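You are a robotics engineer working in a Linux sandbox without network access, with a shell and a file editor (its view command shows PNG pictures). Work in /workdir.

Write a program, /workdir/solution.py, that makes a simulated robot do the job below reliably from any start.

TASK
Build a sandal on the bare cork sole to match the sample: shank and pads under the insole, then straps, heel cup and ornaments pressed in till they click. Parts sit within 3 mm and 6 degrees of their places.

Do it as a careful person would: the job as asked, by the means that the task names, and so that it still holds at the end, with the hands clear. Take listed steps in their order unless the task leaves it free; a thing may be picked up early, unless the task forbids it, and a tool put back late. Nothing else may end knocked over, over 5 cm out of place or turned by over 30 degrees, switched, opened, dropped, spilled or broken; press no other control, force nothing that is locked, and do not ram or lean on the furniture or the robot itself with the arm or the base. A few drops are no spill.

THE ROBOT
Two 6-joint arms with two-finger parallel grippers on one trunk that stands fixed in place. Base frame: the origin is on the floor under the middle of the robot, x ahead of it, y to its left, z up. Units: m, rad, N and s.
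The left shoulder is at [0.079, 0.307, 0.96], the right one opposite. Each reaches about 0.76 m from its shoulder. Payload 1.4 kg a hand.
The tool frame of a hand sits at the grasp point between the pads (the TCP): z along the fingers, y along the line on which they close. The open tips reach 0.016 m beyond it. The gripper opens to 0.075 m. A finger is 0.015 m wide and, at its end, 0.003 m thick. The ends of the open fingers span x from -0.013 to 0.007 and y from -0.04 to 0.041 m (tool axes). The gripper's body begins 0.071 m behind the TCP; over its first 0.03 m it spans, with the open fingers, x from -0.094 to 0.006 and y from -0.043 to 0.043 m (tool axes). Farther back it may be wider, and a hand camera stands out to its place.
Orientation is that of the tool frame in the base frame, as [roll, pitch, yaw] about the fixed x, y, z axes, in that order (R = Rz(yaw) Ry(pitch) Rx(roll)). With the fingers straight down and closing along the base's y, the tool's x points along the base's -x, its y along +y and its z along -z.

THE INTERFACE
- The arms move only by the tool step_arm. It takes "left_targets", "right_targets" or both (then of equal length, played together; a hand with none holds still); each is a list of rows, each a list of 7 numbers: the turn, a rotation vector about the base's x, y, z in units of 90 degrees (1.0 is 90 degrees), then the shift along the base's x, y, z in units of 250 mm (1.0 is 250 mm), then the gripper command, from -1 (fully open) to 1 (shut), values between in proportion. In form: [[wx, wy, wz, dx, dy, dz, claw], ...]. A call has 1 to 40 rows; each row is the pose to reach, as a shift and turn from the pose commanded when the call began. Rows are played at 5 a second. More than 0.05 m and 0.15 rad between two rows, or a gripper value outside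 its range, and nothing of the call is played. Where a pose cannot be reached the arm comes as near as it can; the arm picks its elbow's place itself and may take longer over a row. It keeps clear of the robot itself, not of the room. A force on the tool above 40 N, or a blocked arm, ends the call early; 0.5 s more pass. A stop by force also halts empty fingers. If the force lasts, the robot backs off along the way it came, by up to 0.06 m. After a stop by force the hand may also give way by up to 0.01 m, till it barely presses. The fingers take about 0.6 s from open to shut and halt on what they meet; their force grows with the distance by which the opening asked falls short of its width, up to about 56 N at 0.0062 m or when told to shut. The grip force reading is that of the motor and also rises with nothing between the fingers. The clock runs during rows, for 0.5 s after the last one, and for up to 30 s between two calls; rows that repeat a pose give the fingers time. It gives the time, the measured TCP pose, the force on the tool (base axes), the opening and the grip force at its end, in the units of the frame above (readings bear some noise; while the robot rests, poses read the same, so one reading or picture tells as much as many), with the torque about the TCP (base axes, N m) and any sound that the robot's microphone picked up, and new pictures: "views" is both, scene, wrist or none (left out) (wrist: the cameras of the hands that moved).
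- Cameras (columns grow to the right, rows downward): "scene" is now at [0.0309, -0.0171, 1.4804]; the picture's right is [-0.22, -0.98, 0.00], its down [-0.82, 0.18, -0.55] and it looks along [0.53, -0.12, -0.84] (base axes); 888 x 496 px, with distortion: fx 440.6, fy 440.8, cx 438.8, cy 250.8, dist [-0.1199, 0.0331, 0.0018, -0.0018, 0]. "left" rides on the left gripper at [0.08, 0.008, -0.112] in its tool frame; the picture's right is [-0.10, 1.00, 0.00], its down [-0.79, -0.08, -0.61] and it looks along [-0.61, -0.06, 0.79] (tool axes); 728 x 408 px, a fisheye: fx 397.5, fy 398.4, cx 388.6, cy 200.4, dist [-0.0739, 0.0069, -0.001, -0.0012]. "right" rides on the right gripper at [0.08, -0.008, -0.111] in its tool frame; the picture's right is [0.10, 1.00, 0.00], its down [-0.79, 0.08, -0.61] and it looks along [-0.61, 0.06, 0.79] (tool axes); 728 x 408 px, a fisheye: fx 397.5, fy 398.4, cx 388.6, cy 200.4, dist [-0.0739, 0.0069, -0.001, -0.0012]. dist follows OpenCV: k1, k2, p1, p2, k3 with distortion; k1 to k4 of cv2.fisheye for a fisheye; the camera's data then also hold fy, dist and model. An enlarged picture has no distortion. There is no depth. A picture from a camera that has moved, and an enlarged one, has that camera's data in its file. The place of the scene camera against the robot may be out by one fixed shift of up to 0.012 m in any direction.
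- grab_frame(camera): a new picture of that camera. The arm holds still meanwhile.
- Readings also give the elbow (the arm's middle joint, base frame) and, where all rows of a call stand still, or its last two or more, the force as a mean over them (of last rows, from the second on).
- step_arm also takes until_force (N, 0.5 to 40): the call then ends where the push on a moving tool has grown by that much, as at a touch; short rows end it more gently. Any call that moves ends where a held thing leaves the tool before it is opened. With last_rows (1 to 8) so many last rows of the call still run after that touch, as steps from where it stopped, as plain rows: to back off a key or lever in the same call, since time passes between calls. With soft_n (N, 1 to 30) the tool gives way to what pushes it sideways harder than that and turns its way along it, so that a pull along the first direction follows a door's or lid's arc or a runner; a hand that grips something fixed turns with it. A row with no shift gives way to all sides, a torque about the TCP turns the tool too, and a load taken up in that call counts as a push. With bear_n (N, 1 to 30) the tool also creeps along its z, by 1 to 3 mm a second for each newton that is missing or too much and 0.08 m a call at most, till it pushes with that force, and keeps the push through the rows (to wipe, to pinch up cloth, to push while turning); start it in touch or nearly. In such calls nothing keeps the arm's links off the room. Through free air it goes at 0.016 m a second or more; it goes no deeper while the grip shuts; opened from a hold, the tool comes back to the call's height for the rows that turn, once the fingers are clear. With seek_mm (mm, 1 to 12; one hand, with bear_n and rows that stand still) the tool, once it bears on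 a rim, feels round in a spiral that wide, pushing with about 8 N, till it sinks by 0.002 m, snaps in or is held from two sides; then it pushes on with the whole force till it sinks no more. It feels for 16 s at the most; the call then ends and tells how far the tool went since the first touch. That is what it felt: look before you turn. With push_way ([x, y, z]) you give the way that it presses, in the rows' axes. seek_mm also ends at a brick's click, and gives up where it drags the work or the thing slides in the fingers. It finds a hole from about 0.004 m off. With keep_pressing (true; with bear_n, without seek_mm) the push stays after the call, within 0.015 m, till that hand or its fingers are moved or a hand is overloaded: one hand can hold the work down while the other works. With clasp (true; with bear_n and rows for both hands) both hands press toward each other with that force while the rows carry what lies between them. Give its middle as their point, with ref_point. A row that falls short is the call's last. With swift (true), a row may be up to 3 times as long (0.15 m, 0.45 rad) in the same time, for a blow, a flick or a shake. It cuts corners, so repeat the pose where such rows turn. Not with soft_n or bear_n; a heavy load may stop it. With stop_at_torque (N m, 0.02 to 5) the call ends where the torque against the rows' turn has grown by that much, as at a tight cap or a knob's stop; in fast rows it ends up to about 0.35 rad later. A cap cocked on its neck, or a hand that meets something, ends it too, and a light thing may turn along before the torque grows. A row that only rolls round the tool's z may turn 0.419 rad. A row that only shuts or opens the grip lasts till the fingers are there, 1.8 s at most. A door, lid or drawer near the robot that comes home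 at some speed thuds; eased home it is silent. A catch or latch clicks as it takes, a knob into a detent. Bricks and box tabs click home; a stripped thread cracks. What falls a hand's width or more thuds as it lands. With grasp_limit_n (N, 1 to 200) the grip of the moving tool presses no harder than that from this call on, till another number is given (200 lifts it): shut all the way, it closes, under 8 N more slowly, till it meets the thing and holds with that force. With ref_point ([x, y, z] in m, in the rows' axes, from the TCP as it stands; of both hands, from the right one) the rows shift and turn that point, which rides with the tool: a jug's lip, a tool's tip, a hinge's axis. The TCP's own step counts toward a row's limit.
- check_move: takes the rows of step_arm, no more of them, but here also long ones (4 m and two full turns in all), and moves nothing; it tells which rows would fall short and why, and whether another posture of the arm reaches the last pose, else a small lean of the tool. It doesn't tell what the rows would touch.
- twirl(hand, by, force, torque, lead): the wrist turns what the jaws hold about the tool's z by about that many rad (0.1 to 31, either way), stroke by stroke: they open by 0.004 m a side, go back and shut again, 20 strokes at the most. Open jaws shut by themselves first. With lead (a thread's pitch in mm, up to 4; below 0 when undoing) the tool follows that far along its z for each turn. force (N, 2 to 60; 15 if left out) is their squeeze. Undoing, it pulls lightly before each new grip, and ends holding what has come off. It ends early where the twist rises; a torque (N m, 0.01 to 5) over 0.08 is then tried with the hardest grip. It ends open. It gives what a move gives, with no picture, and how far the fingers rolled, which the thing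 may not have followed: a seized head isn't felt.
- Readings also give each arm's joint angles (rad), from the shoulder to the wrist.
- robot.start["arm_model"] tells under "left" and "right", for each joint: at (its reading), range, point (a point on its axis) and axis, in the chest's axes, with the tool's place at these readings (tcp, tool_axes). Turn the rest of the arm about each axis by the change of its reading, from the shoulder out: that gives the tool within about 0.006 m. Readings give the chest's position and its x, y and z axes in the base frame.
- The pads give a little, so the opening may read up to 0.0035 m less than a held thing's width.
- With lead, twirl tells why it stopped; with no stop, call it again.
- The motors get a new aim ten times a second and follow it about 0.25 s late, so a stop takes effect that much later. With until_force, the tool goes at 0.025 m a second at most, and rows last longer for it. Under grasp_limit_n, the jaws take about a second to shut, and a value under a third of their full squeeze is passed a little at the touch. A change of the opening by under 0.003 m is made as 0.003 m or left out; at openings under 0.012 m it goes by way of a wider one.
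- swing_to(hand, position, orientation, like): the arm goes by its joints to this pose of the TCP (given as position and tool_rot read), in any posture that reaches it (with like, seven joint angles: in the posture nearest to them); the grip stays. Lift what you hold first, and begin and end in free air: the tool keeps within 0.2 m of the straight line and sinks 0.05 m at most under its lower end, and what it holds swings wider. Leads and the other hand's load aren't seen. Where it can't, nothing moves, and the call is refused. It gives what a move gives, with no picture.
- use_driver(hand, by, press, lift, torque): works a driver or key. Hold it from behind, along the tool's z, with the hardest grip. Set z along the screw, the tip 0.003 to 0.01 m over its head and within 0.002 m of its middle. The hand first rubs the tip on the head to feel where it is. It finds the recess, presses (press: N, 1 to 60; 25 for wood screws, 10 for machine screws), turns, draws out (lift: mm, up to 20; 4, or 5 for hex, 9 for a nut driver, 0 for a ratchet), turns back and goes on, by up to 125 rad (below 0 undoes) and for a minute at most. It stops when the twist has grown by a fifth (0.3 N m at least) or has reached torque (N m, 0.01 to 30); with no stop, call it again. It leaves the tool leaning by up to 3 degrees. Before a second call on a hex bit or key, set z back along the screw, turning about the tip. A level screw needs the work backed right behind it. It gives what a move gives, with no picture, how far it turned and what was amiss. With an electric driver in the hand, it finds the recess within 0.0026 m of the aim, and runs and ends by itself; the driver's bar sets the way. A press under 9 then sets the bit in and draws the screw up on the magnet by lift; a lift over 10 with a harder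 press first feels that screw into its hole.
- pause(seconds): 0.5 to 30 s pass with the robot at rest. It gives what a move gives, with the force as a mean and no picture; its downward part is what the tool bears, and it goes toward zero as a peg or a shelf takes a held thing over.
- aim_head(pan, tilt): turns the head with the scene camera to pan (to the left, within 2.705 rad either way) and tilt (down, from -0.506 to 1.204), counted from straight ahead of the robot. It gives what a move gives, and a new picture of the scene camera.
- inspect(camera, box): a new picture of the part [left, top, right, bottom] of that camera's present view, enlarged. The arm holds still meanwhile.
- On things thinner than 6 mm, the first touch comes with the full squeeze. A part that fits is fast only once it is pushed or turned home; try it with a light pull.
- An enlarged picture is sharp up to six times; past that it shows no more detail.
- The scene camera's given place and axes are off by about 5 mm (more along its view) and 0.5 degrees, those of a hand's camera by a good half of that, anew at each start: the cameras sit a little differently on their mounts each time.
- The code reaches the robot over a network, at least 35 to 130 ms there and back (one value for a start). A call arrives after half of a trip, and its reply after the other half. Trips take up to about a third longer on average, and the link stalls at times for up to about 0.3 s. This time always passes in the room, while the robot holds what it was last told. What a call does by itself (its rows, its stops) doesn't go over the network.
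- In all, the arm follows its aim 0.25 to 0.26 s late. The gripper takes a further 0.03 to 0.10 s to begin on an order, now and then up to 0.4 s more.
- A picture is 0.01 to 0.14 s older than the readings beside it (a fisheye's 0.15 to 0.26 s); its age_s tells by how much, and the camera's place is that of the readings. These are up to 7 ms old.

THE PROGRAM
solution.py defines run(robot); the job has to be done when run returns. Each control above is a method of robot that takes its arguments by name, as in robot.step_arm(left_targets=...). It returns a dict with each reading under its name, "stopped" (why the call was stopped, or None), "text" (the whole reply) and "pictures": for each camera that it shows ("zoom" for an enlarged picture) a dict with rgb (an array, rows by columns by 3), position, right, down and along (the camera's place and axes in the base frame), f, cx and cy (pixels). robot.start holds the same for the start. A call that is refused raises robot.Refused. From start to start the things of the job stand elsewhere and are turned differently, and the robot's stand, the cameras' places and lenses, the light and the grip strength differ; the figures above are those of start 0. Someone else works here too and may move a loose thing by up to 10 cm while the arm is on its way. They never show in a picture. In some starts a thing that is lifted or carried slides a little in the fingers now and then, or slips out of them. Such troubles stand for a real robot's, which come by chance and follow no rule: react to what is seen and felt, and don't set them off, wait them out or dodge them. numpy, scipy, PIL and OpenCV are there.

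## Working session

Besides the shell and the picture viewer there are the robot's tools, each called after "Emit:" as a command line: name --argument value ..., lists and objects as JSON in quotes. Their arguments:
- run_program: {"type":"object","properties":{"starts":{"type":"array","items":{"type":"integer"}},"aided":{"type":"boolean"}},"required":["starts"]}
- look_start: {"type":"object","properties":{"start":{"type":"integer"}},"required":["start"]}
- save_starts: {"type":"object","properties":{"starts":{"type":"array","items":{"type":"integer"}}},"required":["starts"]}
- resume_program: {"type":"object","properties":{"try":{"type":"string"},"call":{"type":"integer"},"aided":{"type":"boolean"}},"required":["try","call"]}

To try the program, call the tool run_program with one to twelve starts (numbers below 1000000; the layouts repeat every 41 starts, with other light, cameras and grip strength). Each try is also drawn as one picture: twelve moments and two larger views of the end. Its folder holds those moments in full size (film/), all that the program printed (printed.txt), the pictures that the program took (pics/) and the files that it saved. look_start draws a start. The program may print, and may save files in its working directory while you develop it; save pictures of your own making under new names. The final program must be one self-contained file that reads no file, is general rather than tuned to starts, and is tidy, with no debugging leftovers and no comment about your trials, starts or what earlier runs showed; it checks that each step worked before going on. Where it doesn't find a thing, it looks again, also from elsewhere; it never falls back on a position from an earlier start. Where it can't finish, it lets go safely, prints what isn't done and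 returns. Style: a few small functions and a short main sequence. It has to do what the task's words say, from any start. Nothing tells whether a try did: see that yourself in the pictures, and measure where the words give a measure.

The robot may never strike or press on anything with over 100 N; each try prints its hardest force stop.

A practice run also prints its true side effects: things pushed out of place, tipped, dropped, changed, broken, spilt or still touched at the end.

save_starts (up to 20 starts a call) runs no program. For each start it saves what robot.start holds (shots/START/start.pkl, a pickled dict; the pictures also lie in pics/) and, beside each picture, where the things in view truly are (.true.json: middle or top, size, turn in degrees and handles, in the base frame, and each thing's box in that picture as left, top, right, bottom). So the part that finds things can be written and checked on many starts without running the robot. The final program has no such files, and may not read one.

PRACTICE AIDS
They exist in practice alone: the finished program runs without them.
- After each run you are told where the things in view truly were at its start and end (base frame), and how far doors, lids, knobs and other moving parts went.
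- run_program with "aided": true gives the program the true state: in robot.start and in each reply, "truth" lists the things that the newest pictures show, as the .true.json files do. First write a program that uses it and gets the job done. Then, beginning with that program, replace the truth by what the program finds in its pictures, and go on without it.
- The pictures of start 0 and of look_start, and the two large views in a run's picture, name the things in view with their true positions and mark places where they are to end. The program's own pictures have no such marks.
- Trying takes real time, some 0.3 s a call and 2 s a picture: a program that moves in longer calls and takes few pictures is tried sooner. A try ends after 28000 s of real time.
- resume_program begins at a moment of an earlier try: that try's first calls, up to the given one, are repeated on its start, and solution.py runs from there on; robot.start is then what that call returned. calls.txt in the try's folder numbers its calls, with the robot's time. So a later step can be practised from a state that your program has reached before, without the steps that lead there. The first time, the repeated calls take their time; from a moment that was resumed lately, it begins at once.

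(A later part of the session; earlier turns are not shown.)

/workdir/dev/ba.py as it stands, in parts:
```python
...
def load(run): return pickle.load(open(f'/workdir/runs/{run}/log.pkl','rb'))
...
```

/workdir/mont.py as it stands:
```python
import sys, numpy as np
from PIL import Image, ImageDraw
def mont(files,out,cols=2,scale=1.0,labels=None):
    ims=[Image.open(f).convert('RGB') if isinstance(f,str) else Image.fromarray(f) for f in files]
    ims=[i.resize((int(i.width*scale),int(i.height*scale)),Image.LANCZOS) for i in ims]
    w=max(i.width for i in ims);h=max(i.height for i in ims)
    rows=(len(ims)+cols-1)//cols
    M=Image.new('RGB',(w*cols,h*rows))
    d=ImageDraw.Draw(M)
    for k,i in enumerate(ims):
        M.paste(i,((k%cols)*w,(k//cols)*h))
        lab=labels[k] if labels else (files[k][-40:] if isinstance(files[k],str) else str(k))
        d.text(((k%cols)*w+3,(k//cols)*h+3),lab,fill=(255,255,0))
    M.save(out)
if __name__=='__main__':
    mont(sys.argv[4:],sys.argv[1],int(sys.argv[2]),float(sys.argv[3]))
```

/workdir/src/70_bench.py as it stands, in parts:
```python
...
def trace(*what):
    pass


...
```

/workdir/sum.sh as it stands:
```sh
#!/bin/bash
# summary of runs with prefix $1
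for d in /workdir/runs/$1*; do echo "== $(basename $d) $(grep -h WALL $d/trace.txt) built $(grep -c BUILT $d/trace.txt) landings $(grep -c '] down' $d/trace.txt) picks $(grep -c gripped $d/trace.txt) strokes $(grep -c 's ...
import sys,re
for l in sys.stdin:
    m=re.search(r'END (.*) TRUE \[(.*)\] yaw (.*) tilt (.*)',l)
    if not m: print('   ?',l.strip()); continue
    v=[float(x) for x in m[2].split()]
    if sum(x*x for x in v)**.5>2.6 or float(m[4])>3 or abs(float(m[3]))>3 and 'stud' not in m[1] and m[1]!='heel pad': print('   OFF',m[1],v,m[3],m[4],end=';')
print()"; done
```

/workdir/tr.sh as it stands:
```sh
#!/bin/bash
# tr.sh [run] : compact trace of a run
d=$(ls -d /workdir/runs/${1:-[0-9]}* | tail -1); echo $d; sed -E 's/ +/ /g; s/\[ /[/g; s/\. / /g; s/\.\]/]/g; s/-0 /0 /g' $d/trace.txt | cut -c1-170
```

Emit:
run_program --starts '[4,6,7,0,1,8,9,10]' --aided true

```text
start 4: the program ran to its end; ended at 1406 s after 709 calls; force stops 0; side effects: none; picture: runs/052_start4/film.png
truly, at the start (base frame, m): cork sole middle [0.468, 0.121, 0.757], turned -179.0 degrees; shoe shank middle [0.535, 0.368, 0.755], turned -179.0 degrees; heel pad middle [0.629, 0.344, 0.744], turned 153.0 degrees; forefoot pad middle [0.362, 0.176, 0.744], turned -10.0 degrees; leather insole middle [0.36, 0.393, 0.756], turned 176.0 degrees; heel cup middle [0.5, -0.072, 0.763], turned -67.0 degrees; toe strap middle [0.367, -0.145, 0.749], turned 89.0 degrees; wide strap middle [0.342, 0.011, 0.757], turned 39.0 degrees; instep strap middle [0.647, -0.28, 0.753], turned -4.0 degrees; small dome stud middle [0.418, -0.058, 0.747], turned -82.0 degrees; sandal buckle middle [0.548, -0.251, 0.762], turned -157.0 degrees; large dome stud middle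 [0.4, -0.24, 0.747], turned 87.0 degrees; vacuum flask middle [0.4, -0.67, 1.086], turned 0.0 degrees; insole rest middle [0.361, 0.394, 0.747], turned -94.0 degrees; finished sandal middle [0.59, 0.118, 0.795], turned -179.0 degrees; ornament stand middle [0.513, -0.265, 0.749], turned -67.0 degrees
truly, at the end (base frame, m): cork sole middle [0.467, 0.121, 0.757], turned -179.0 degrees; shoe shank middle [0.469, 0.138, 0.768], turned -179.0 degrees; forefoot pad middle [0.467, 0.068, 0.766], turned 1.0 degrees; leather insole middle [0.467, 0.12, 0.773], turned -179.0 degrees; heel cup middle [0.466, 0.221, 0.793], turned -179.0 degrees; toe strap middle [0.466, 0.047, 0.782], turned -179.0 degrees; wide strap middle [0.469, 0.091, 0.791], turned -179.0 degrees; instep strap middle [0.469, 0.143, 0.802], turned 1.0 degrees; small dome stud middle [0.327, -0.049, 0.747], turned -81.0 degrees; sandal buckle middle [0.548, -0.251, 0.762], turned -157.0 degrees; large dome stud middle [0.4, -0.24, 0.747], turned 87.0 degrees; insole rest middle [0.361, 0.394, 0.747], turned -94.0 degrees; vacuum flask middle [0.4, -0.67, 1.086], turned 0.0 degrees; flask cup middle [0.4, -0.67, 1.192], turned 0.0 degrees
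toe strap: the toe strap is not where it was
toe strap: the toe strap is not where it was
toe strap: the toe strap cannot be lined up
instep strap: the instep strap is not held as it should be
instep strap: the instep strap is not held as it should be
instep strap: the instep strap is not held as it should be
instep strap: the instep strap is not held as it should be
small stud: the small stud is not at its place
small stud: no hand can get at the small stud
small stud: no hand can get at the small stud
small stud: no hand can get at the small stud
small stud: no hand can get at the small stud
small stud: no hand can get at the small stud
small stud: no hand can get at the small stud
small stud: no hand can get at the small stud
Stopped: the small stud could not be fitted. Not fitted: small stud, buckle, large stud.

start 6: the program ran to its end; ended at 1369 s after 742 calls; force stops 0; side effects: none; picture: runs/052_start6/film.png
truly, at the start (base frame, m): cork sole middle [0.48, 0.275, 0.757], turned -178.0 degrees; shoe shank middle [0.511, 0.541, 0.755], turned -153.0 degrees; heel pad middle [0.357, 0.368, 0.744], turned 175.0 degrees; forefoot pad middle [0.373, 0.425, 0.744], turned -1.0 degrees; leather insole middle [0.364, 0.585, 0.756], turned -173.0 degrees; heel cup middle [0.381, 0.234, 0.763], turned 89.0 degrees; toe strap middle [0.554, -0.221, 0.749], turned -86.0 degrees; wide strap middle [0.559, 0.023, 0.757], turned -83.0 degrees; instep strap middle [0.317, -0.178, 0.753], turned -97.0 degrees; small dome stud middle [0.532, -0.15, 0.747], turned 81.0 degrees; sandal buckle middle [0.455, 0.003, 0.762], turned 178.0 degrees; large dome stud middle [0.391, -0.146, 0.747], turned -155.0 degrees; vacuum flask middle [0.4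, -0.52, 1.086], turned 0.0 degrees; mug middle [0.36, -0.68, 1.007], turned 150.0 degrees; ornament stand middle [0.417, 0.004, 0.749], turned -92.0 degrees; top tool chest drawer middle [0.367, -0.75, 0.872], slid to 0.0 (shut 0.0, open 0.375)
truly, at the end (base frame, m): cork sole middle [0.479, 0.275, 0.757], turned -179.0 degrees; shoe shank middle [0.481, 0.292, 0.768], turned -179.0 degrees; heel pad middle [0.478, 0.365, 0.766], turned -177.0 degrees; forefoot pad middle [0.479, 0.221, 0.766], turned 1.0 degrees; leather insole middle [0.479, 0.275, 0.773], turned -179.0 degrees; heel cup middle [0.478, 0.375, 0.793], turned -179.0 degrees; toe strap middle [0.478, 0.201, 0.782], turned -179.0 degrees; wide strap middle [0.481, 0.245, 0.791], turned 1.0 degrees; instep strap middle [0.481, 0.297, 0.802], turned -179.0 degrees; small dome stud middle [0.478, 0.201, 0.802], turned 142.0 degrees; sandal buckle middle [0.481, 0.245, 0.818], turned -178.0 degrees; large dome stud middle [0.481, 0.297, 0.842], turned -95.0 degrees; vacuum flask middle [0.4, -0.52, 1.086], turned 0.0 degrees; flask cup middle [0.4, -0.52, 1.192], turned 0.0 degrees; mug middle [0.36, -0.68, 1.007], turned 150.0 degrees; insole rest middle [0.364, 0.586, 0.747], turned -83.0 degrees
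truly, parts that move: top tool chest drawer slides from 0 (shut) to 375 (open) mm: 0 at the start, 0 to 0 on the way, 0 at the end; second tool chest drawer slides from 0 (shut) to 375 (open) mm: 0 at the start, 0 to 0 on the way, 0 at the end
instep strap: the instep strap is not where it was
large stud: the large stud does not go in

start 7: the program ran to its end; ended at 674 s after 312 calls; force stops 0; side effects: sd toe on the floor; picture: runs/052_start7/film.png
truly, at the start (base frame, m): cork sole middle [0.476, 0.107, 0.757], turned -178.0 degrees; shoe shank middle [0.553, 0.379, 0.755], turned -177.0 degrees; heel pad middle [0.627, 0.329, 0.744], turned 88.0 degrees; forefoot pad middle [0.304, 0.172, 0.744], turned 118.0 degrees; leather insole middle [0.352, 0.347, 0.756], turned -180.0 degrees; heel cup middle [0.307, -0.165, 0.763], turned -61.0 degrees; toe strap middle [0.372, 0.03, 0.749], turned 75.0 degrees; wide strap middle [0.587, -0.372, 0.757], turned -69.0 degrees; instep strap middle [0.446, -0.422, 0.753], turned -94.0 degrees; small dome stud middle [0.373, -0.052, 0.747], turned -19.0 degrees; sandal buckle middle [0.526, -0.252, 0.762], turned 170.0 degrees; large dome stud middle [0.431, -0.193, 0.747], turned -151.0 degrees; insole rest middle [0.353, 0.349, 0.747], turned -90.0 degrees; ornament stand middle [0.489, -0.246, 0.749], turned -100.0 degrees; shank block middle [0.553, 0.379, 0.746], turned -87.0 degrees; sample sign middle [0.64, -0.155, 0.765], turned -90.0 degrees
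truly, at the end (base frame, m): cork sole middle [0.476, 0.107, 0.757], turned -178.0 degrees; shoe shank middle [0.476, 0.124, 0.768], turned -178.0 degrees; heel pad middle [0.473, 0.197, 0.766], turned 107.0 degrees; forefoot pad middle [0.477, 0.053, 0.766], turned -176.0 degrees; leather insole middle [0.476, 0.106, 0.773], turned -178.0 degrees; heel cup middle [0.307, -0.165, 0.763], turned -61.0 degrees; toe strap middle [0.469, 0.247, 0.009], turned 0.0 degrees; wide strap middle [0.587, -0.372, 0.757], turned -69.0 degrees; instep strap middle [0.446, -0.422, 0.753], turned -94.0 degrees; small dome stud middle [0.373, -0.052, 0.747], turned -19.0 degrees; sandal buckle middle [0.526, -0.252, 0.762], turned 170.0 degrees; large dome stud middle [0.431, -0.193, 0.747], turned -151.0 degrees; insole rest middle [0.353, 0.349, 0.747], turned -90.0 degrees; vacuum flask middle [0.4, -0.72, 1.086], turned 0.0 degrees
toe strap: the toe strap is not where it was
toe strap: there is no place for the toe strap
toe strap: there is no place for the toe strap
toe strap: the toe strap is nowhere to be seen
Stopped: the toe strap could not be fitted. Not fitted: toe strap, wide strap, instep strap, heel cup, small stud, buckle, large stud.

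start 0: the program ran to its end; ended at 609 s after 297 calls; force stops 0; side effects: sd insole on the floor; picture: runs/052_start0/film.png
truly, at the start (base frame, m): cork sole middle [0.569, -0.141, 0.757], turned -180.0 degrees; shoe shank middle [0.586, 0.181, 0.755], turned -157.0 degrees; heel pad middle [0.698, 0.248, 0.744], turned 167.0 degrees; forefoot pad middle [0.513, 0.262, 0.744], turned -31.0 degrees; leather insole middle [0.44, 0.148, 0.756], turned 174.0 degrees; heel cup middle [0.467, -0.15, 0.763], turned 0.0 degrees; toe strap middle [0.549, -0.358, 0.749], turned 146.0 degrees; wide strap middle [0.453, -0.045, 0.757], turned -147.0 degrees; instep strap middle [0.441, -0.559, 0.753], turned 77.0 degrees; small dome stud middle [0.449, -0.228, 0.747], turned 29.0 degrees; sandal buckle middle [0.673, -0.518, 0.762], turned 172.0 degrees; large dome stud middle [0.617, -0.432, 0.747], turned -72.0 degrees; shank block middle [0.586, 0.181, 0.746], turned -67.0 degrees
truly, at the end (base frame, m): cork sole middle [0.569, -0.141, 0.757], turned 180.0 degrees; shoe shank middle [0.571, -0.124, 0.768], turned 0.0 degrees; heel pad middle [0.57, -0.051, 0.766], turned 153.0 degrees; forefoot pad middle [0.568, -0.195, 0.766], turned 0.0 degrees; leather insole middle [0.13, -0.792, 0.002], turned 27.0 degrees; heel cup middle [0.467, -0.15, 0.763], turned 0.0 degrees; toe strap middle [0.549, -0.358, 0.749], turned 146.0 degrees; wide strap middle [0.453, -0.045, 0.757], turned -147.0 degrees; instep strap middle [0.441, -0.559, 0.753], turned 77.0 degrees; small dome stud middle [0.449, -0.228, 0.747], turned 29.0 degrees; sandal buckle middle [0.673, -0.518, 0.762], turned 172.0 degrees; large dome stud middle [0.617,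 -0.432, 0.747], turned -72.0 degrees
insole: the sole is not where it was
insole: there is no clear way
insole: the insole is nowhere to be seen
insole: the insole is nowhere to be seen
Stopped: the insole could not be fitted. Not fitted: insole, toe strap, wide strap, instep strap, heel cup, small stud, buckle, large stud.

start 1: the program ran to its end; ended at 997 s after 569 calls; force stops 0; side effects: none; picture: runs/052_start1/film.png
truly, at the start (base frame, m): cork sole middle [0.469, -0.041, 0.757], turned -180.0 degrees; shoe shank middle [0.551, 0.269, 0.755], turned 153.0 degrees; heel pad middle [0.648, 0.252, 0.744], turned 70.0 degrees; forefoot pad middle [0.463, 0.159, 0.744], turned -9.0 degrees; leather insole middle [0.344, 0.203, 0.756], turned 174.0 degrees; heel cup middle [0.467, -0.251, 0.763], turned 175.0 degrees; toe strap middle [0.341, -0.083, 0.749], turned 13.0 degrees; wide strap middle [0.309, -0.253, 0.757], turned -78.0 degrees; instep strap middle [0.621, -0.466, 0.753], turned -133.0 degrees; small dome stud middle [0.367, -0.228, 0.747], turned -10.0 degrees; sandal buckle middle [0.601, -0.367, 0.762], turned 178.0 degrees; large dome stud middle [0.514, -0.439, 0.747], turned -109.0 degrees; insole rest middle [0.344, 0.204, 0.747], turned -96.0 degrees; vacuum flask middle [0.4, -0.82, 1.086], turned 0.0 degrees; ornament stand middle [0.564, -0.366, 0.749], turned -92.0 degrees; shank block middle [0.551, 0.269, 0.746], turned -117.0 degrees
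truly, at the end (base frame, m): cork sole middle [0.469, -0.041, 0.757], turned -180.0 degrees; shoe shank middle [0.471, -0.024, 0.768], turned 0.0 degrees; forefoot pad middle [0.468, -0.094, 0.766], turned 0.0 degrees; leather insole middle [0.469, -0.041, 0.773], turned -180.0 degrees; heel cup middle [0.469, 0.059, 0.793], turned 180.0 degrees; toe strap middle [0.467, -0.115, 0.782], turned 0.0 degrees; wide strap middle [0.471, -0.071, 0.791], turned -180.0 degrees; instep strap middle [0.471, -0.019, 0.802], turned 180.0 degrees; small dome stud middle [0.467, -0.115, 0.802], turned 19.0 degrees; sandal buckle middle [0.599, -0.396, 0.748], turned 178.0 degrees; large dome stud middle [0.514, -0.439, 0.747], turned -109.0 degrees; insole rest middle [0.344, 0.204, 0.747], turned -96.0 degrees
buckle: the buckle is not held as it should be
buckle: no hand can get at the buckle
buckle: no hand can get at the buckle
buckle: no hand can get at the buckle
buckle: no hand can get at the buckle
buckle: no hand can get at the buckle
buckle: no hand can get at the buckle
buckle: no hand can get at the buckle
Stopped: the buckle could not be fitted. Not fitted: buckle, large stud.

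start 8: the program ran to its end; ended at 1216 s after 597 calls; force stops 0; side effects: none; picture: runs/052_start8/film.png
truly, at the start (base frame, m): cork sole middle [0.364, -0.126, 0.757], turned 178.0 degrees; shoe shank middle [0.432, 0.22, 0.755], turned -146.0 degrees; heel pad middle [0.26, -0.044, 0.744], turned -38.0 degrees; forefoot pad middle [0.491, 0.126, 0.744], turned 156.0 degrees; leather insole middle [0.246, 0.225, 0.756], turned 173.0 degrees; heel cup middle [0.388, -0.317, 0.763], turned 48.0 degrees; toe strap middle [0.236, -0.181, 0.749], turned 24.0 degrees; wide strap middle [0.258, -0.308, 0.767], turned -161.0 degrees; instep strap middle [0.249, -0.423, 0.753], turned 154.0 degrees; small dome stud middle [0.494, -0.323, 0.747], turned -82.0 degrees; sandal buckle middle [0.508, -0.42, 0.762], turned -151.0 degrees; large dome stud middle [0.37, -0.476, 0.747], turned 27.0 degrees; insole rest middle [0.247, 0.226, 0.747], turned -97.0 degrees; ornament stand middle [0.475, -0.438, 0.749], turned -61.0 degrees; sample sign middle [0.54, -0.305, 0.765], turned -90.0 degrees; shank block middle [0.432, 0.22, 0.746], turned -56.0 degrees
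truly, at the end (base frame, m): cork sole middle [0.365, -0.126, 0.757], turned 178.0 degrees; shoe shank middle [0.367, -0.109, 0.768], turned 178.0 degrees; heel pad middle [0.368, -0.037, 0.766], turned -50.0 degrees; forefoot pad middle [0.362, -0.18, 0.766], turned -2.0 degrees; leather insole middle [0.364, -0.127, 0.773], turned 178.0 degrees; heel cup middle [0.368, -0.027, 0.793], turned 178.0 degrees; toe strap middle [0.36, -0.2, 0.782], turned 178.0 degrees; wide strap middle [0.365, -0.156, 0.791], turned 178.0 degrees; instep strap middle [0.367, -0.104, 0.802], turned 178.0 degrees; small dome stud middle [0.36, -0.2, 0.802], turned 21.0 degrees; sandal buckle middle [0.514, -0.448, 0.749], turned -170.0 degrees; large dome stud middle [0.37, -0.476, 0.747], turned 27.0 degrees; insole rest middle [0.247, 0.226, 0.747], turned -97.0 degrees
forefoot pad: it slipped out of the fingers
forefoot pad: it slipped out of the fingers
buckle: the buckle is not held as it should be
buckle: the buckle is not where it was
buckle: the buckle is not where it was
buckle: no hand can get at the buckle
buckle: the buckle is nowhere to be seen
Stopped: the buckle could not be fitted. Not fitted: buckle, large stud.

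start 9: the program ran to its end; ended at 525 s after 271 calls; force stops 0; side effects: none; picture: runs/052_start9/film.png
truly, at the start (base frame, m): cork sole middle [0.533, 0.033, 0.757], turned -177.0 degrees; shoe shank middle [0.507, 0.289, 0.755], turned 157.0 degrees; heel pad middle [0.678, 0.275, 0.744], turned 119.0 degrees; forefoot pad middle [0.605, 0.254, 0.744], turned -142.0 degrees; leather insole middle [0.409, 0.303, 0.756], turned 175.0 degrees; heel cup middle [0.402, -0.129, 0.763], turned -131.0 degrees; toe strap middle [0.423, 0.111, 0.749], turned 119.0 degrees; wide strap middle [0.569, -0.191, 0.757], turned 9.0 degrees; instep strap middle [0.435, -0.354, 0.753], turned 64.0 degrees; small dome stud middle [0.539, -0.245, 0.747], turned 114.0 degrees; sandal buckle middle [0.643, -0.371, 0.762], turned 141.0 degrees; large dome stud middle [0.49, -0.165, 0.747], turned 4.0 degrees; insole rest middle [0.41, 0.304, 0.747], turned -95.0 degrees; shank block middle [0.507, 0.289, 0.746], turned -113.0 degrees; finished sandal middle [0.662, 0.008, 0.795], turned -176.0 degrees; sample sign middle [0.69, -0.205, 0.765], turned -90.0 degrees
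truly, at the end (base frame, m): cork sole middle [0.533, 0.033, 0.757], turned -177.0 degrees; shoe shank middle [0.533, 0.051, 0.768], turned 2.0 degrees; heel pad middle [0.528, 0.123, 0.766], turned 152.0 degrees; forefoot pad middle [0.535, -0.021, 0.766], turned -177.0 degrees; leather insole middle [0.351, 0.283, 0.742], turned 180.0 degrees; heel cup middle [0.402, -0.129, 0.763], turned -131.0 degrees; toe strap middle [0.423, 0.111, 0.749], turned 119.0 degrees; wide strap middle [0.569, -0.191, 0.757], turned 9.0 degrees; instep strap middle [0.435, -0.354, 0.753], turned 64.0 degrees; small dome stud middle [0.539, -0.245, 0.747], turned 114.0 degrees; sandal buckle middle [0.643, -0.371, 0.762], turned 141.0 degrees; large dome stud middle [0.49, -0.165, 0.747], turned 4.0 degrees; insole rest middle [0.423, 0.303, 0.747], turned -95.0 degrees
insole: it slipped out of the fingers
insole: it slipped out of the fingers
insole: the insole is not held as it should be
insole: it slipped out of the fingers
insole: the insole is not held as it should be
insole: the insole is not held as it should be
insole: the insole is not held as it should be
insole: the insole is not held as it should be
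Stopped: the insole could not be fitted. Not fitted: insole, toe strap, wide strap, instep strap, heel cup, small stud, buckle, large stud.

start 10: the program ran to its end; ended at 807 s after 360 calls; force stops 0; side effects: sd toe is still touched; picture: runs/052_start10/film.png
truly, at the start (base frame, m): cork sole middle [0.362, -0.074, 0.757], turned -179.0 degrees; shoe shank middle [0.502, 0.154, 0.755], turned -156.0 degrees; heel pad middle [0.574, 0.153, 0.744], turned 15.0 degrees; forefoot pad middle [0.53, 0.327, 0.744], turned 57.0 degrees; leather insole middle [0.304, 0.241, 0.756], turned 171.0 degrees; heel cup middle [0.356, -0.269, 0.763], turned -13.0 degrees; toe strap middle [0.462, -0.147, 0.749], turned 92.0 degrees; wide strap middle [0.455, -0.574, 0.757], turned 113.0 degrees; instep strap middle [0.299, -0.457, 0.753], turned -107.0 degrees; small dome stud middle [0.283, -0.207, 0.747], turned -102.0 degrees; sandal buckle middle [0.497, -0.413, 0.762], turned 148.0 degrees; large dome stud middle [0.302, -0.351, 0.747], turned 3.0 degrees; insole rest middle [0.305, 0.242, 0.747], turned -99.0 degrees; shank block middle [0.502, 0.154, 0.746], turned -66.0 degrees; finished sandal middle [0.567, -0.071, 0.795], turned -179.0 degrees; ornament stand middle [0.466, -0.393, 0.749], turned -122.0 degrees
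truly, at the end (base frame, m): cork sole middle [0.362, -0.074, 0.757], turned -179.0 degrees; shoe shank middle [0.364, -0.057, 0.768], turned -179.0 degrees; heel pad middle [0.361, 0.016, 0.766], turned 120.0 degrees; forefoot pad middle [0.362, -0.128, 0.766], turned 0.0 degrees; leather insole middle [0.362, -0.074, 0.773], turned -179.0 degrees; heel cup middle [0.356, -0.269, 0.763], turned -13.0 degrees; toe strap middle [0.071, -0.417, 0.874], turned -169.0 degrees; wide strap middle [0.455, -0.574, 0.757], turned 113.0 degrees; instep strap middle [0.299, -0.457, 0.753], turned -107.0 degrees; small dome stud middle [0.283, -0.207, 0.747], turned -102.0 degrees; sandal buckle middle [0.497, -0.413, 0.762], turned 148.0 degrees; large dome stud middle [0.302, -0.351, 0.747], turned 3.0 degrees; insole rest middle [0.305, 0.242, 0.747], turned -99.0 degrees
heel pad: the hand does not get to the heel pad
toe strap: there is no place for the toe strap
toe strap: there is no place for the toe strap
toe strap: the toe strap is nowhere to be seen
toe strap: the toe strap is nowhere to be seen
Stopped: the toe strap could not be fitted. Not fitted: toe strap, wide strap, instep strap, heel cup, small stud, buckle, large stud.
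```

```bash
cd /workdir && ./sum.sh 052 3 | cut -c1-160; tail -15 /tmp/tp.txt | cut -c1-230
```

```text
== 052_start0 [297] WALL 593 built 3 landings 4 picks 6 strokes 2
[209] TROUBLE the sole is not where it was
[265] TROUBLE the insole is nowhere to be seen
[295] TROUBLE the insole is nowhere to be seen
   OFF insole [-439.0, -651.0, -771.1] 27.0 180;   OFF toe strap [-17.6, -142.8, -33.2] -34.0 90;   OFF wide strap [-117.6, 126.1, -34.1] 33.0 90;   OFF instep 
== 052_start1 [569] WALL 1000 built 9 landings 14 picks 16 strokes 0
[460] TROUBLE the buckle is not held as it should be
[479] TROUBLE no hand can get at the buckle
[485] TROUBLE no hand can get at the buckle
   OFF buckle [128.4, -324.9, -68.9] -2.0 154;   OFF large stud [43.0, -420.1, -94.6] 71.0 0;
== 052_start10 [360] WALL 793 built 4 landings 4 picks 6 strokes 4
[120] TROUBLE the hand does not get to the heel pad
[251] TROUBLE there is no place for the toe strap
[318] TROUBLE the toe strap is nowhere to be seen
   OFF toe strap [-289.9, -268.8, 91.8] 10.0 0;   OFF wide strap [90.9, -469.9, -34.1] -68.0 90;   OFF instep strap [-64.6, -405.1, -49.2] 72.0 90;   OFF heel c
== 052_start4 [709] WALL 1330 built 8 landings 14 picks 21 strokes 0
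[196] TROUBLE the toe strap is not where it was
[264] TROUBLE the toe strap is not where it was
[310] TROUBLE the toe strap cannot be lined up
   OFF small stud [-138.9, -95.8, -54.6] -82.0 90;   OFF buckle [78.9, -341.9, -54.9] 22.0 0;   OFF large stud [-68.6, -383.1, -94.6] 86.0 0;
== 052_start6 [742] WALL 1418 built 11 landings 32 picks 19 strokes 2
[283] TROUBLE the instep strap is not where it was
[691] TROUBLE the large stud does not go in

== 052_start7 [312] WALL 700 built 4 landings 5 picks 8 strokes 0
[226] TROUBLE the toe strap is not where it was
[256] TROUBLE there is no place for the toe strap
[310] TROUBLE the toe strap is nowhere to be seen
   OFF toe strap [-7.2, 214.2, -773.2] -2.0 90;   OFF wide strap [108.3, -449.0, -34.1] -71.0 90;   OFF instep strap [-31.2, -551.2, -49.2] 84.0 90;   OFF heel 
== 052_start8 [597] WALL 1097 built 9 landings 10 picks 18 strokes 2
[140] TROUBLE it slipped out of the fingers
[179] TROUBLE it slipped out of the fingers
[502] TROUBLE the buckle is not held as it should be
   OFF forefoot pad [-0.8, 0.1, -0.6] 0.0 180;   OFF buckle [148.4, -291.9, -67.9] 12.0 17;   OFF large stud [2.2, -372.0, -94.6] 29.0 0;
== 052_start9 [271] WALL 516 built 3 landings 6 picks 8 strokes 0
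[160] TROUBLE it slipped out of the fingers
[172] TROUBLE it slipped out of the fingers
[191] TROUBLE the insole is not held as it should be
   OFF insole [-182.0, 250.0, -31.1] -3.0 0;   OFF toe strap [-111.5, 152.2, -33.2] -64.0 90;   OFF wide strap [32.8, -194.0, -34.1] 6.0 90;   OFF instep strap 
15 11 s shan l0>0 | heel l10>10 | fore l10>10 | inso l0>0 | toe  r1>1,r51>40,r0>0 | wide l43>42,l10>10 | inst l2>2,l43>41,l0>0 | heel r45>45,l10>10 | smal r5>5 | buck r10>10 | larg r20>20
16 10 s shan l0>0 | heel l35>35 | fore l0>0 | inso l0>0 | toe  r1>1,r51>40,r0>0 | wide r1>1,r47>38,r10>10 | inst r30>30,l43>41,l0>0 | heel r45>45,l10>10 | smal r0>0 | buck r10>10 | larg r10>10
17 12 s shan l0>0 | heel l30>30 | fore l30>30 | inso l0>0 | toe  r51>40,l0>0 | wide r1>1,r47>38,l0>0 | inst r30>54,l0>0 | heel r30>30,r45>45,l0>0 | smal l20>20 | buck r40>40 | larg l0>0
18 11 s shan l0>0 | heel l10>10 | fore l10>10 | inso l0>0 | toe  r1>1,r51>40,r0>0 | wide r1>1,r47>38,r0>0 | inst r15>15,l43>41,l10>10 | heel r0>0,l45>45,l0>0 | smal r5>5 | buck r20>20 | larg r15>15
19 12 s shan l0>0 | heel l5>5 | fore l50>50 | inso l0>0 | toe  l1>1,l51>40,l0>0 | wide r1>1,r47>38,l0>0 | inst r47>37,l0>0 | heel r45>45,r10>10 | smal l5>5 | buck r40>40 | larg r25>25
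20 18 s shan l40>40 | heel l35>35 | fore l40>40 | inso l30>30 | toe  r1>1,r51>40,r30>30 | wide r47>38,r40>40 | inst r47>37,l30>30 | heel r45>45,l30>30 | smal r25>25 | buck r30>30 | larg l35>35
21 70 s shan l0>0 | heel l10>10 | fore l10>10 | inso l0>0 | toe  r51>40,r0>0 | wide r1>1,l47>38,l0>0 | inst r30>55,l0>0 | heel r0>0,l45>45,l0>0 | smal r5>5 | buck r10>10 | larg r25>25
22 22 s shan l30>30 | heel l30>30 | fore l40>40 | inso l20>20 | toe  r53>39,r10>10 | wide l47>41,r20>20 | inst r43>41,r20>20 | heel r0>0,r45>45,l20>20 | smal r10>10 | buck r20>20 | larg r25>25
23 19 s shan l30>30 | heel l25>25 | fore l40>40 | inso l20>20 | toe  l51>40,r0>0 | wide r43>44,r0>0 | inst r43>41,r10>10 | heel l45>45,l10>10 | smal r0>0 | buck r20>20 | larg r10>10
24 23 s shan l30>30 | heel l30>30 | fore l40>40 | inso l20>20 | toe  r51>38,r10>10 | wide r1>1,r47>38,r20>20 | inst r43>41,r20>20 | heel r30>30,r45>45,l10>10 | smal r15>15 | buck r20>20 | larg r25>25
25 28 s shan l10>10 | heel l35>35 | fore l20>20 | inso l10>10 | toe  r1>1,r51>40,r0>0 | wide r0>0 | inst r43>41,r10>10 | heel r45>45,l0>0 | smal r5>5 | buck r20>20 | larg r15>15
26 30 s shan l0>0 | heel l10>10 | fore l10>10 | inso l0>0 | toe  l51>40,l10>10 | wide r1>1,l47>38,l10>10 | inst l47>38,l10>10 | heel r45>45,l10>10 | smal l10>10 | buck r30>30 | larg l5>5
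27 26 s shan l32>32,l20>20 | heel l25>25 | fore l30>30 | inso l10>10 | toe  l1>1,l51>40,l10>10 | wide r1>1,l47>38,l0>0 | inst r43>41,l20>20 | heel r45>45,l30>30 | smal r50>50 | buck r50>50,l0>0 | larg l35>35
28 26 s shan l0>0 | heel l10>10 | fore l10>10 | inso l0>0 | toe  l1>1,l51>40,l10>10 | wide r43>44,l10>10 | inst r30>54,l10>10 | heel r0>0,r45>45,l0>0 | smal r15>15 | buck r30>30 | larg r35>35
29 29 s shan l30>30 | heel l30>30 | fore l40>40 | inso l20>20 | toe  r51>40,r30>30 | wide r15>15,l47>38,l30>30 | inst r30>54,l30>30 | heel r45>45,l10>10 | smal r25>25 | buck r40>40 | larg l25>25
```

```bash
cd /workdir && ./tr.sh 052_start1$'' >/dev/null; t(){ sed -E 's/ +/ /g; s/\[ /[/g; s/\. / /g; s/\.\]/]/g; s/-0 /0 /g' runs/$1/trace.txt | cut -c1-140; }; t 052_start1 | grep -A22 "BUILT small" | cut -c1-130; echo; t 052_start8 | grep -A26 "BUILT small" | cut -c1-130
```

```text
[448] BUILT small stud TRUE [0.4 0.2 0.4] yaw 19.0 tilt 0
[448] CHECKPOINT small stud t 781.8 wall 807
[450] buckle r q 0.76 n 337 [4.1 -0.3 -3.2 0.3 1.2 0 ]
[450] sign r q 0.80 n 459 [-11.2 -8.2 4.2 0.6 1.1 0.3]
[450] stand r q 0.97 n 351 [0 1.7 -0.5 -0.2 -0.4 -0.3]
[452] buckle r q 0.81 n 392 [-1.8 0.6 2.8 -0.7 0.3 0.2]
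[453] at grasp [0.6 -1.2 0.3 -4.4 -1.7 0.7]
[454] gripped buckle 7.0 28.08825368061794 49.9
[456] hold buckle r q 0.13 n 514 [-6.2 1.3 3 3.4 10.4 -3.7]
[460] TROUBLE the buckle is not held as it should be
[462] sign r q 0.47 n 500 [10.3 3 0.7 1.1 -0.5 0.3]
[462] stand r q 0.91 n 453 [1.8 0.1 -0.2 0 0.1 0.4]
[462] large stud r q 0.93 n 420 [2.7 0.3 0.9 0 0 0 ]
[462] scan [59.4 -38.2 74 ] {}
[477] sign r q 0.90 n 358 [4.6 0.1 0.4 -0.2 0.5 -1.3]
[477] stand r q 0.88 n 490 [-0.5 -0.5 -0.1 0 -0.2 -0.3]
[477] scan [57.4 -32.2 74 ] {}
[479] sign r q 0.00 n 0 [0 0 0 0 0 0]
[479] stand r q 0.82 n 374 [0.2 0.2 -2.4 -0.3 -0.1 0 ]
[479] large stud r q 0.97 n 112 [-1.4 -1.3 0 0 0 0.1]
[479] scan [57.4 -50.6 74 ] {'buckle': array([589., -413., 750])}
[479] TROUBLE no hand can get at the buckle
[481] sign r q 0.47 n 500 [1.2 0.1 1.3 0.3 0.9 0.2]

[490] BUILT small stud TRUE [0 0.1 0.4] yaw 23.0 tilt 0
[490] CHECKPOINT small stud t 955.7 wall 890
[492] buckle r q 0.78 n 284 [3.8 3.9 -1.4 -0.1 0.5 -0.3]
[492] sign r q 0.31 n 278 [2.8 -0.4 1.2 1.2 0.7 -0.4]
[492] stand r q 0.05 n 395 [18.1 12.6 1.5 0.1 0 -2.4]
[494] buckle r q 0.84 n 268 [-1.8 -0.9 2.4 -0.8 0.5 0.8]
[495] at grasp [-0.7 -1.3 -0.9 -6.7 -0.2 -3.1]
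[496] gripped buckle 0.0 27.8704237920055 42.7
[498] hold buckle r q 0.08 n 453 [-8.6 -7.5 -10.4 -0.6 -3.9 3.5]
[502] TROUBLE the buckle is not held as it should be
[504] sign r q 0.29 n 457 [4.2 1 0 -0.1 -0.1 -0.1]
[504] large stud r q 0.99 n 398 [2.3 0.6 1 0 0 0.7]
[504] stand r q 0.15 n 486 [11.7 -8.2 0.1 -0.1 -0.1 -0.3]
[504] scan [52.8 -41.1 74 ] {}
[518] large stud r q 0.96 n 383 [-0.8 -0.2 -0.1 0.1 -0.1 -0.1]
[518] stand r q 0.91 n 500 [11.5 1.3 -0.5 -0.4 -0.3 1.5]
[518] scan [48.6 -35 74 ] {}
[520] large stud r q 0.99 n 419 [-0.5 -0.2 0.9 0 0.1 -0.1]
[520] stand r q 0.89 n 306 [-1 -0.1 5.3 -0.2 0.2 0.2]
[520] scan [48.6 -53.4 74 ] {'buckle': array([534., -440., 750])}
[522] buckle r q 0.41 n 287 [-0.6 -4.9 -0.4 -0.2 -0.2 -0.6]
[522] TROUBLE the buckle is not where it was
[525] large stud r q 0.98 n 413 [1.3 0.5 1.3 0 0.1 0.2]
[525] stand r q 0.88 n 452 [1.4 0.9 2.1 -0.8 0.6 -0.1]
[525] scan [53.4 -44 74 ] {'buckle': array([536., -439., 749])}
[528] buckle r q 0.51 n 133 [-6.4 -1.3 6 173.3 45 -1.6]
[528] TROUBLE the buckle is not where it was
```

```bash
cd /workdir && python3 mont.py v/m.png 3 0.62 runs/052_start1/f0450_buckle.jpg runs/052_start1/f0452_buckle.jpg runs/052_start1/f0456_hold*.jpg runs/052_start8/f0492_buckle.jpg runs/052_start8/f0494_buckle.jpg runs/052_start8/f0498_hold*.jpg
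```

```text
(no output)
```

View /workdir/v/m.png

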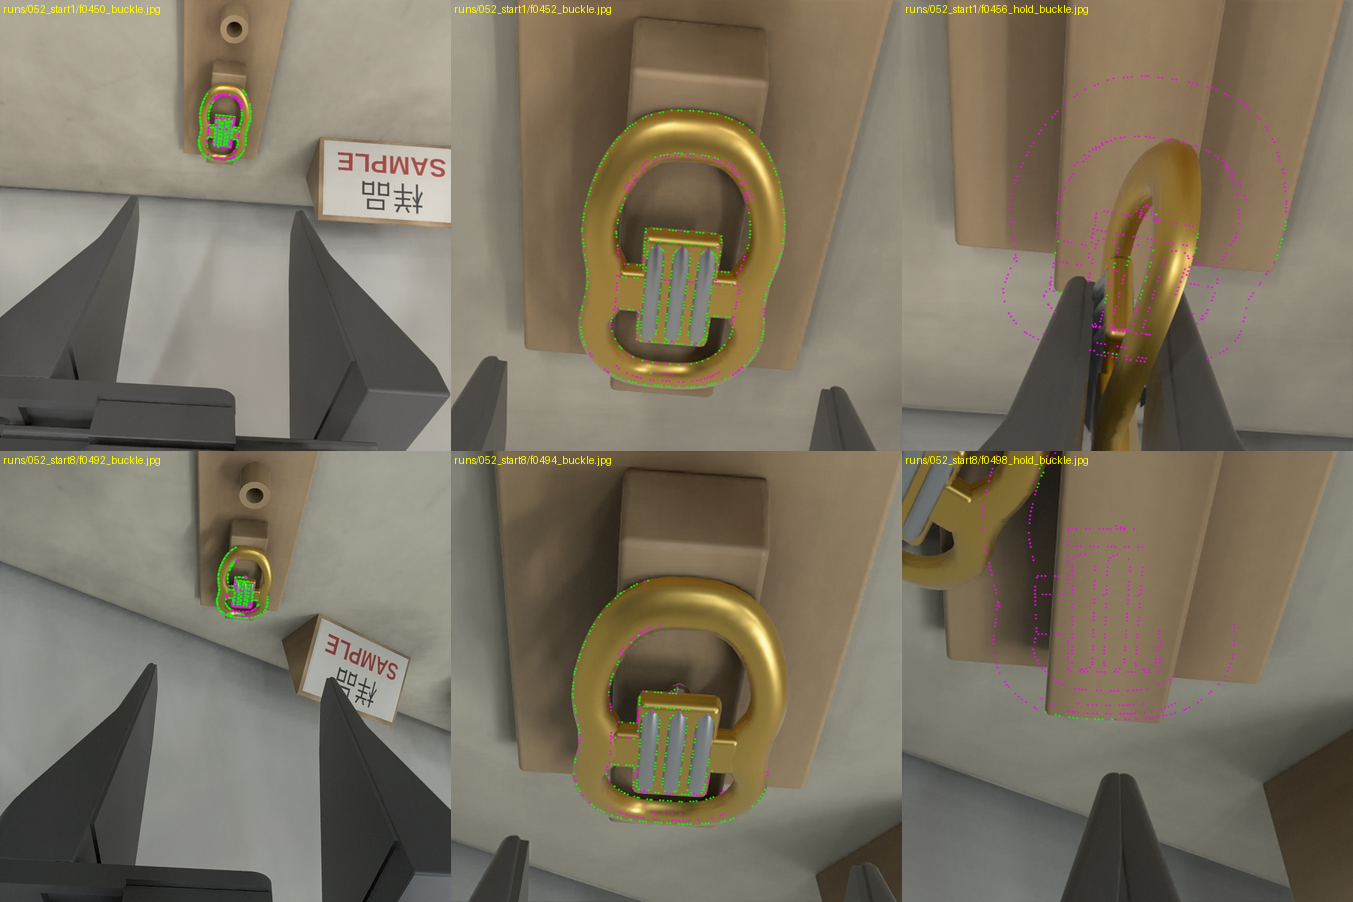

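```bash
cd /workdir && cat > t.sh <<'F'
#!/bin/bash
# t.sh RUNDIR a b [exclude-regex]: trace lines of calls a..b
sed -E 's/ +/ /g; s/\[ /[/g; s/\. / /g; s/\.\]/]/g; s/-0 /0 /g' /workdir/runs/$1/trace.txt | awk -F'[][]' -v a=$2 -v b=$3 '$2>=a && $2<=b' | grep -v -E "^\[[0-9]+\] (${4:-ZZZ})" | cut -c1-135
F
chmod +x t.sh
for r in 046_start2 045_start2 044_start2 051_start5 052_start6; do echo == $r; ./t.sh $r 0 9999 "sole|carrier|aim|landed|stand|sign|large" | grep -B3 -A9 "gripped buckle" | head -15; done
```

```text
== 046_start2
== 045_start2
== 044_start2
[85] buckle r q 0.82 n 366 [-0.7 1.2 -2.9 0.3 0.9 1.4]
[87] buckle r q 0.85 n 394 [-1.3 0.5 2.7 -0.1 0.4 0.2]
[88] at grasp [0.1 0.1 -0.1 2 -0.7 0.1]
[89] gripped buckle 26.599999999999998 28.08825368061794 29.5
[91] hold buckle r q 0.91 n 601 [0.1 0 0.6 0.9 -0.2 -0.1]
[93] hold buckle r q 0.81 n 606 [0.2 0 -0.3 0.1 0.2 0 ]
[96] hold buckle r q 0.78 n 610 [0.3 0 -0.2 0.3 -0.7 0.1]
[96] touch [-2.7 -0.5 0 -0.4 0 -0.1] stretch [0.5 0 -0.8] TRUE [-2.6 -5.9 0.2] yaw 0.0 tilt 1
[98] hold buckle r q 0.80 n 610 [-0.3 0 0.2 0 0.1 0 ]
[100] hold buckle r q 0.79 n 610 [0 0 -0.1 -0.1 0 0 ]
[103] down [-0.7 -0.4 -2.8 -0.2 0.8 0 ] TRUE [-0.6 -0.9 -1.8] yaw 0.0 tilt 1
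[105] pressed 12 [-1.4 -0.3 -0.5 0 0.5 0.1] [1.1, 1.5, 12.5] 0 TRUE [-0.6 -0.9 2.1] yaw 0.0 tilt 1
[106] pressed 19 [-2.1 -0.9 -2.1 0 0.6 0 ] [0.3, 0.4, 18.0] 0 TRUE [-0.6 -0.9 1.1] yaw 0.0 tilt 1
== 051_start5
[607] buckle r q 0.79 n 345 [0.3 -0.6 -1.4 -0.3 1 0 ]
[609] buckle r q 0.83 n 369 [-4.2 -0.5 2.8 -0.3 -0.1 0 ]
[610] at grasp [0.3 0.4 -0.3 -2 -4 -1.2]
[611] gripped buckle 26.4 27.45651277634088 27.7
[613] hold buckle r q 0.89 n 515 [0.6 0 0.7 0.8 2.6 -0.1]
[615] hold buckle r q 0.88 n 500 [1.3 0.2 -0.3 0.2 -0.4 0 ]
[618] hold buckle r q 0.86 n 547 [0.2 0 -0.2 0.1 -1.6 0.2]
[618] touch [-2.9 0.1 0 0 -1 0.3] stretch [1 -0.1 -1.8] TRUE [-1.6 -3.9 0.2] yaw 0.0 tilt 1
[620] hold buckle r q 0.84 n 547 [-0.5 0 0.2 0 0 0.2]
[622] hold buckle r q 0.84 n 545 [0.1 0 0 0 0 0 ]
[624] hold buckle r q 0.86 n 545 [0.1 0 0 0.1 0 0 ]
[627] down [0.9 0.6 -0.2 0.4 0 0.1] TRUE [2.4 1.1 0.2] yaw -1.0 tilt 0
[630] hold buckle r q 0.87 n 522 [0.3 0.1 -0.1 0.2 0.5 0 ]
== 052_start6
[522] buckle l q 0.82 n 393 [-3 -1 3 -0.7 0.6 0 ]
[523] at grasp [-0.9 -0.3 -1.5 -1.4 4.7 -3.5]
[524] at grasp [-0.2 0.1 -0.2 1.8 -1.4 2.7]
[525] gripped buckle 26.599999999999998 28.08825368061794 31.5
[527] hold buckle l q 0.87 n 598 [0.3 0.1 0.1 -0.1 -0.1 1.3]
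[529] hold buckle l q 0.84 n 601 [0.4 0 -0.5 0.3 0.1 -0.2]
[532] hold buckle l q 0.82 n 590 [0.5 0 -0.3 0.3 -1 -0.1]
[532] touch [-2.4 1.5 0 0.5 -0.1 0 ] stretch [0.8 0.1 -1.3] TRUE [-2.1 -2.9 0.2] yaw 1.0 tilt 1
[534] hold buckle l q 0.83 n 597 [0.1 0 -0.2 0 -0.2 -0.1]
[536] hold buckle l q 0.82 n 593 [0 0 0 0 0.1 0 ]
[538] hold buckle l q 0.83 n 594 [0 0 0 -0.1 0.2 -0.1]
[540] hold buckle l q 0.80 n 599 [-0.1 0 0.1 0.3 0.1 0 ]
[542] hold buckle l q 0.82 n 598 [0 0 0 -0.1 0.1 0.1]
```

```bash
cd /workdir && python3 - <<'F'
import json,glob,sys
sys.path[:0]=['.']
from sol import *
np.set_printoptions(precision=1,suppress=True)
seen={}
for f in glob.glob('shots/[0-3]/pics/*scene.true.json'):
    d=json.load(open(f)); d=d if isinstance(d,list) else d.get('things',d)
    for t in d: seen.setdefault(t['name'],t.get('size'))
for k,v in seen.items(): print(k,v)
for n in SEATS: print(n,(SOLIDS[n].high-SOLIDS[n].low)*1e3)
F
for r in 051_start5 052_start6 052_start1 052_start8 052_start4; do ./t.sh $r 0 9999 | grep "touch" | sed -E 's/.*stretch (\[[^]]*\]).*/\1/' | tr '\n' ' '; echo; done
```

```text
cork sole [0.098, 0.254, 0.034]
shoe shank [0.014, 0.09, 0.006]
heel pad [0.036, 0.036, 0.009]
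forefoot pad [0.052, 0.03, 0.009]
leather insole [0.079, 0.235, 0.004]
heel cup [0.068, 0.047, 0.057]
toe strap [0.083, 0.018, 0.036]
wide strap [0.087, 0.034, 0.053]
instep strap [0.073, 0.026, 0.076]
small dome stud [0.014, 0.014, 0.014]
sandal buckle [0.056, 0.029, 0.009]
large dome stud [0.022, 0.022, 0.014]
insole rest [0.22, 0.03, 0.014]
ornament stand [0.05, 0.15, 0.018]
finished sandal [0.098, 0.254, 0.109]
shank block [0.03, 0.05, 0.012]
vacuum flask [0.076, 0.076, 0.253]
shank [14. 90.  6.]
heel pad [35.7 35.7  9. ]
forefoot pad [52. 30.  9.]
insole [ 79.2 235.6   4. ]
toe strap [83.  17.9 35.5]
wide strap [87.  33.9 53.3]
instep strap [73.  25.9 75.5]
heel cup [68.1 48.5 57.3]
small stud [14.  14.  14.5]
buckle [55.7 28.9  8.5]
large stud [22.  22.  14.5]
[1.6 0.2 -2.5] [0.4 0 -0.7] [-0.4 0 0.6] [1 -0.1 -1.8] [0.7 -0.1 -1.1] 
[1.3 0.1 -2.1] [0.1 0 -0.2] [11.9 1.4 -21 ] [7.1 0.8 -12.5] [5.4 0.6 -9.6] [0.8 0.1 -1.3] [2.4 0.3 -4.2] [2.4 0.3 -4 ] [2.4 0.3 -4.1] [0.5 0 -0.8] 
[1.5 0.1 -2.5] [1.1 0.1 -1.9] [0.6 0 -0.9] 
[1.9 -0.2 -3 ] [0.4 0 -0.6] [-0.5 0.1 0.7] 
[1.7 0.2 -2.8] [0.3 0 -0.5] [3.7 0.5 -5.8] [3.7 0.5 -5.8] 
```

```bash
cd /workdir && ./t.sh 052_start10 226 256 "sole|carrier|sample|stand|sign|large|small|heel|wide|instep|buckle" | head -20; echo; ./t.sh 052_start7 205 262 "sole|carrier|sample|stand|sign|large|small|heel|wide|instep|buckle" | head -24; echo;  ./t.sh 052_start0 180 232 "carrier|sample|stand|sign|large|small|heel|wide|instep|buckle" | head -30
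```

```text
[229] toe strap r q 0.95 n 421 [1.7 -1.1 -0.6 0.1 -0.3 1 ]
[231] toe strap r q 0.89 n 356 [-1.3 2.4 0.8 0.2 0.2 0.4]
[232] at grasp [-1 1 0.2 1.3 4.1 5.3]
[233] gripped toe strap 3.5 5.638634154249804 30.5
[235] hold toe strap r q 0.83 n 435 [3.1 -3.4 -0.3 0.4 -0.6 4.8]
[237] hold toe strap r q 0.79 n 435 [0.1 0 -0.3 0.1 0.1 0 ]
[238] put down [-0.3 -1.3 -0.2 -0.9 -1.7 -7.6]
[243] toe strap r q 0.96 n 397 [1.2 -2 0.5 -0.2 -0.3 1.7]
[245] toe strap r q 0.96 n 359 [-1.1 -1.1 0.5 -0.1 0.3 -1.9]
[246] at grasp [3.5 2 -0.3 -3.7 -11.5 -1 ]
[247] at grasp [-1.8 -1.6 -1.4 0.7 7.2 -1.4]
[248] at grasp [0.4 0.3 0.2 4.1 -2.2 -3.1]
[249] gripped toe strap 3.5 6.1374445725941165 30.2
[251] hold toe strap r q 0.92 n 606 [0.9 -2 0.2 1 -0.2 6.8]
[251] TROUBLE there is no place for the toe strap

[208] toe strap l q 0.98 n 392 [-1.2 -2.2 1.1 -0.3 0.4 -0.5]
[210] toe strap l q 0.98 n 389 [-0.9 -0.1 0.9 -0.1 -0.3 1.4]
[211] at grasp [-0.6 -1.6 1.7 -7.1 2.6 -5.1]
[212] at grasp [0.6 0 -1.3 2.2 1.9 4.2]
[213] at grasp [0.8 -0.5 1.7 -2.3 -8.3 -2 ]
[215] gripped toe strap 3.5999999999999996 6.127941109884468 30.4
[217] hold toe strap l q 0.94 n 608 [-1.2 -3.3 -0.3 0.3 0.7 -4.5]
[219] hold toe strap l q 0.95 n 604 [-0.1 0.2 0.1 0 0.2 0.4]
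[220] put down [1.8 -1.4 1.7 -5.6 -5.7 1.3]
[226] toe strap l q 0.18 n 334 [0.7 13.1 0.4 0 -0.1 -0.3]
[226] TROUBLE the toe strap is not where it was
[228] scan [46 46.3 74 ] {'toe strap': array([460., 485., 749])}
[230] toe strap l q 0.89 n 416 [1.7 -1 1 -0.3 0 0.6]
[232] toe strap l q 0.97 n 326 [-1.1 0.4 2.8 0.8 0.4 -1.6]
[234] toe strap l q 0.94 n 341 [0.3 -2.4 -0.9 0.1 0.1 0.5]
[235] at grasp [3.1 0.9 6.8 8.5 -13.1 5.6]
[236] at grasp [0 0.5 1 -0.6 -1.4 -2 ]
[237] gripped toe strap 4.0 5.030295866548732 27.9
[239] hold toe strap l q 0.97 n 612 [1.3 -1.9 0.3 0.7 -0.3 5.4]
[241] hold toe strap l q 0.96 n 612 [0 0 -0.1 0.1 0.1 0.1]
[242] put down [0.8 -0.5 2.5 3.7 -6.5 -1.8]
[247] toe strap l q 1.00 n 376 [1.2 0 1.3 0.7 0 -0.1]
[249] toe strap l q 0.75 n 329 [4.4 -3.4 -0.6 0.2 0.2 1.6]
[251] toe strap l q 0.78 n 329 [-0.1 0.3 -0.5 0.1 -0.2 0.8]

[181] sole r q 0.84 n 847 [-0.5 0.1 -0.3 0 0.1 0.1]
[181] home 0.6097560975609758
[181] part forefoot pad r q 0.89 n 383 [-2.7 -0.2 2.8 0.2 3 -0.3]
[181] unseated 1.6785104871173266
[181] BUILT forefoot pad TRUE [-0.6 0.1 -0.6] yaw 0.0 tilt 0
[181] CHECKPOINT forefoot pad t 369.1 wall 367
[183] insole r q 0.98 n 458 [-0.5 1.4 4.8 0.6 0.1 0.6]
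[185] insole r q 0.97 n 479 [0.6 -0.1 0.1 0.1 -0.1 -0.1]
[186] at grasp [-2.1 -1.7 -0.1 -4.6 3.7 2.6]
[187] at grasp [1.1 2.4 3.7 8.1 -6.6 1.8]
[188] at grasp [-1.1 -1.5 -1.5 -3.8 3.2 -0.5]
[190] gripped insole 63.2 64.75896860296956 16.1
[192] hold insole r q 0.85 n 704 [-0.3 0.2 0.3 0.5 0.5 0.2]
[194] hold insole r q 0.91 n 710 [0 -0.5 -0.1 -0.1 -0.4 -0.1]
[194] sole r q 1.00 n 25 [0 3 0.8 0 0 -0.1]
[194] aim [0.5 4.5 -8.5 0.8 0 0.1] miss 6.4 tilt 0.7 TRUE [0 -4 12] yaw 0.0 tilt 1
[196] hold insole r q 0.88 n 731 [0 0.1 0 0 0 0.1]
[196] sole r q 1.00 n 36 [-0.2 -0.4 0.1 0.1 0.1 0 ]
[196] aim [0.2 0.5 -4 0.1 0.3 0.1] miss 1.9 tilt 0.3 TRUE [0 0 8] yaw 0.0 tilt 1
[198] hold insole r q 0.81 n 730 [0 0 0 0 0 0]
[198] sole r q 0.67 n 39 [-0.4 -0.5 0.8 0.1 0.1 0.2]
[198] aim [-2.5 -0.7 -4.2 0.1 1 0.2] miss 1.5 tilt 0.5 TRUE [3 1 9] yaw 0.0 tilt 1
[200] hold insole r q 0.80 n 732 [0 -0.1 0 0 0 0 ]
[200] sole r q 0.72 n 36 [0 0.3 0 0.1 -0.1 0.1]
[200] aim [-2.1 0.2 -3.9 0.3 0.9 0.1] miss 1.0 tilt 0.4 TRUE [2 0 8] yaw 0.0 tilt 1
[202] hold insole r q 0.87 n 744 [0 -0.1 0 0 -0.1 0 ]
[202] sole r q 0.97 n 29 [-0.3 0 0.2 0 0 -0.1]
[202] aim [-0.1 -0.8 -4.3 0.2 0.6 -0.3] miss 2.0 tilt 0.6 TRUE [0 1 9] yaw 0.0 tilt 1
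[204] hold insole r q 0.90 n 728 [0 0.2 0 0 0.1 0 ]
[204] sole r q 0.92 n 25 [0.3 0.5 -0.2 0 0.1 0 ]
```

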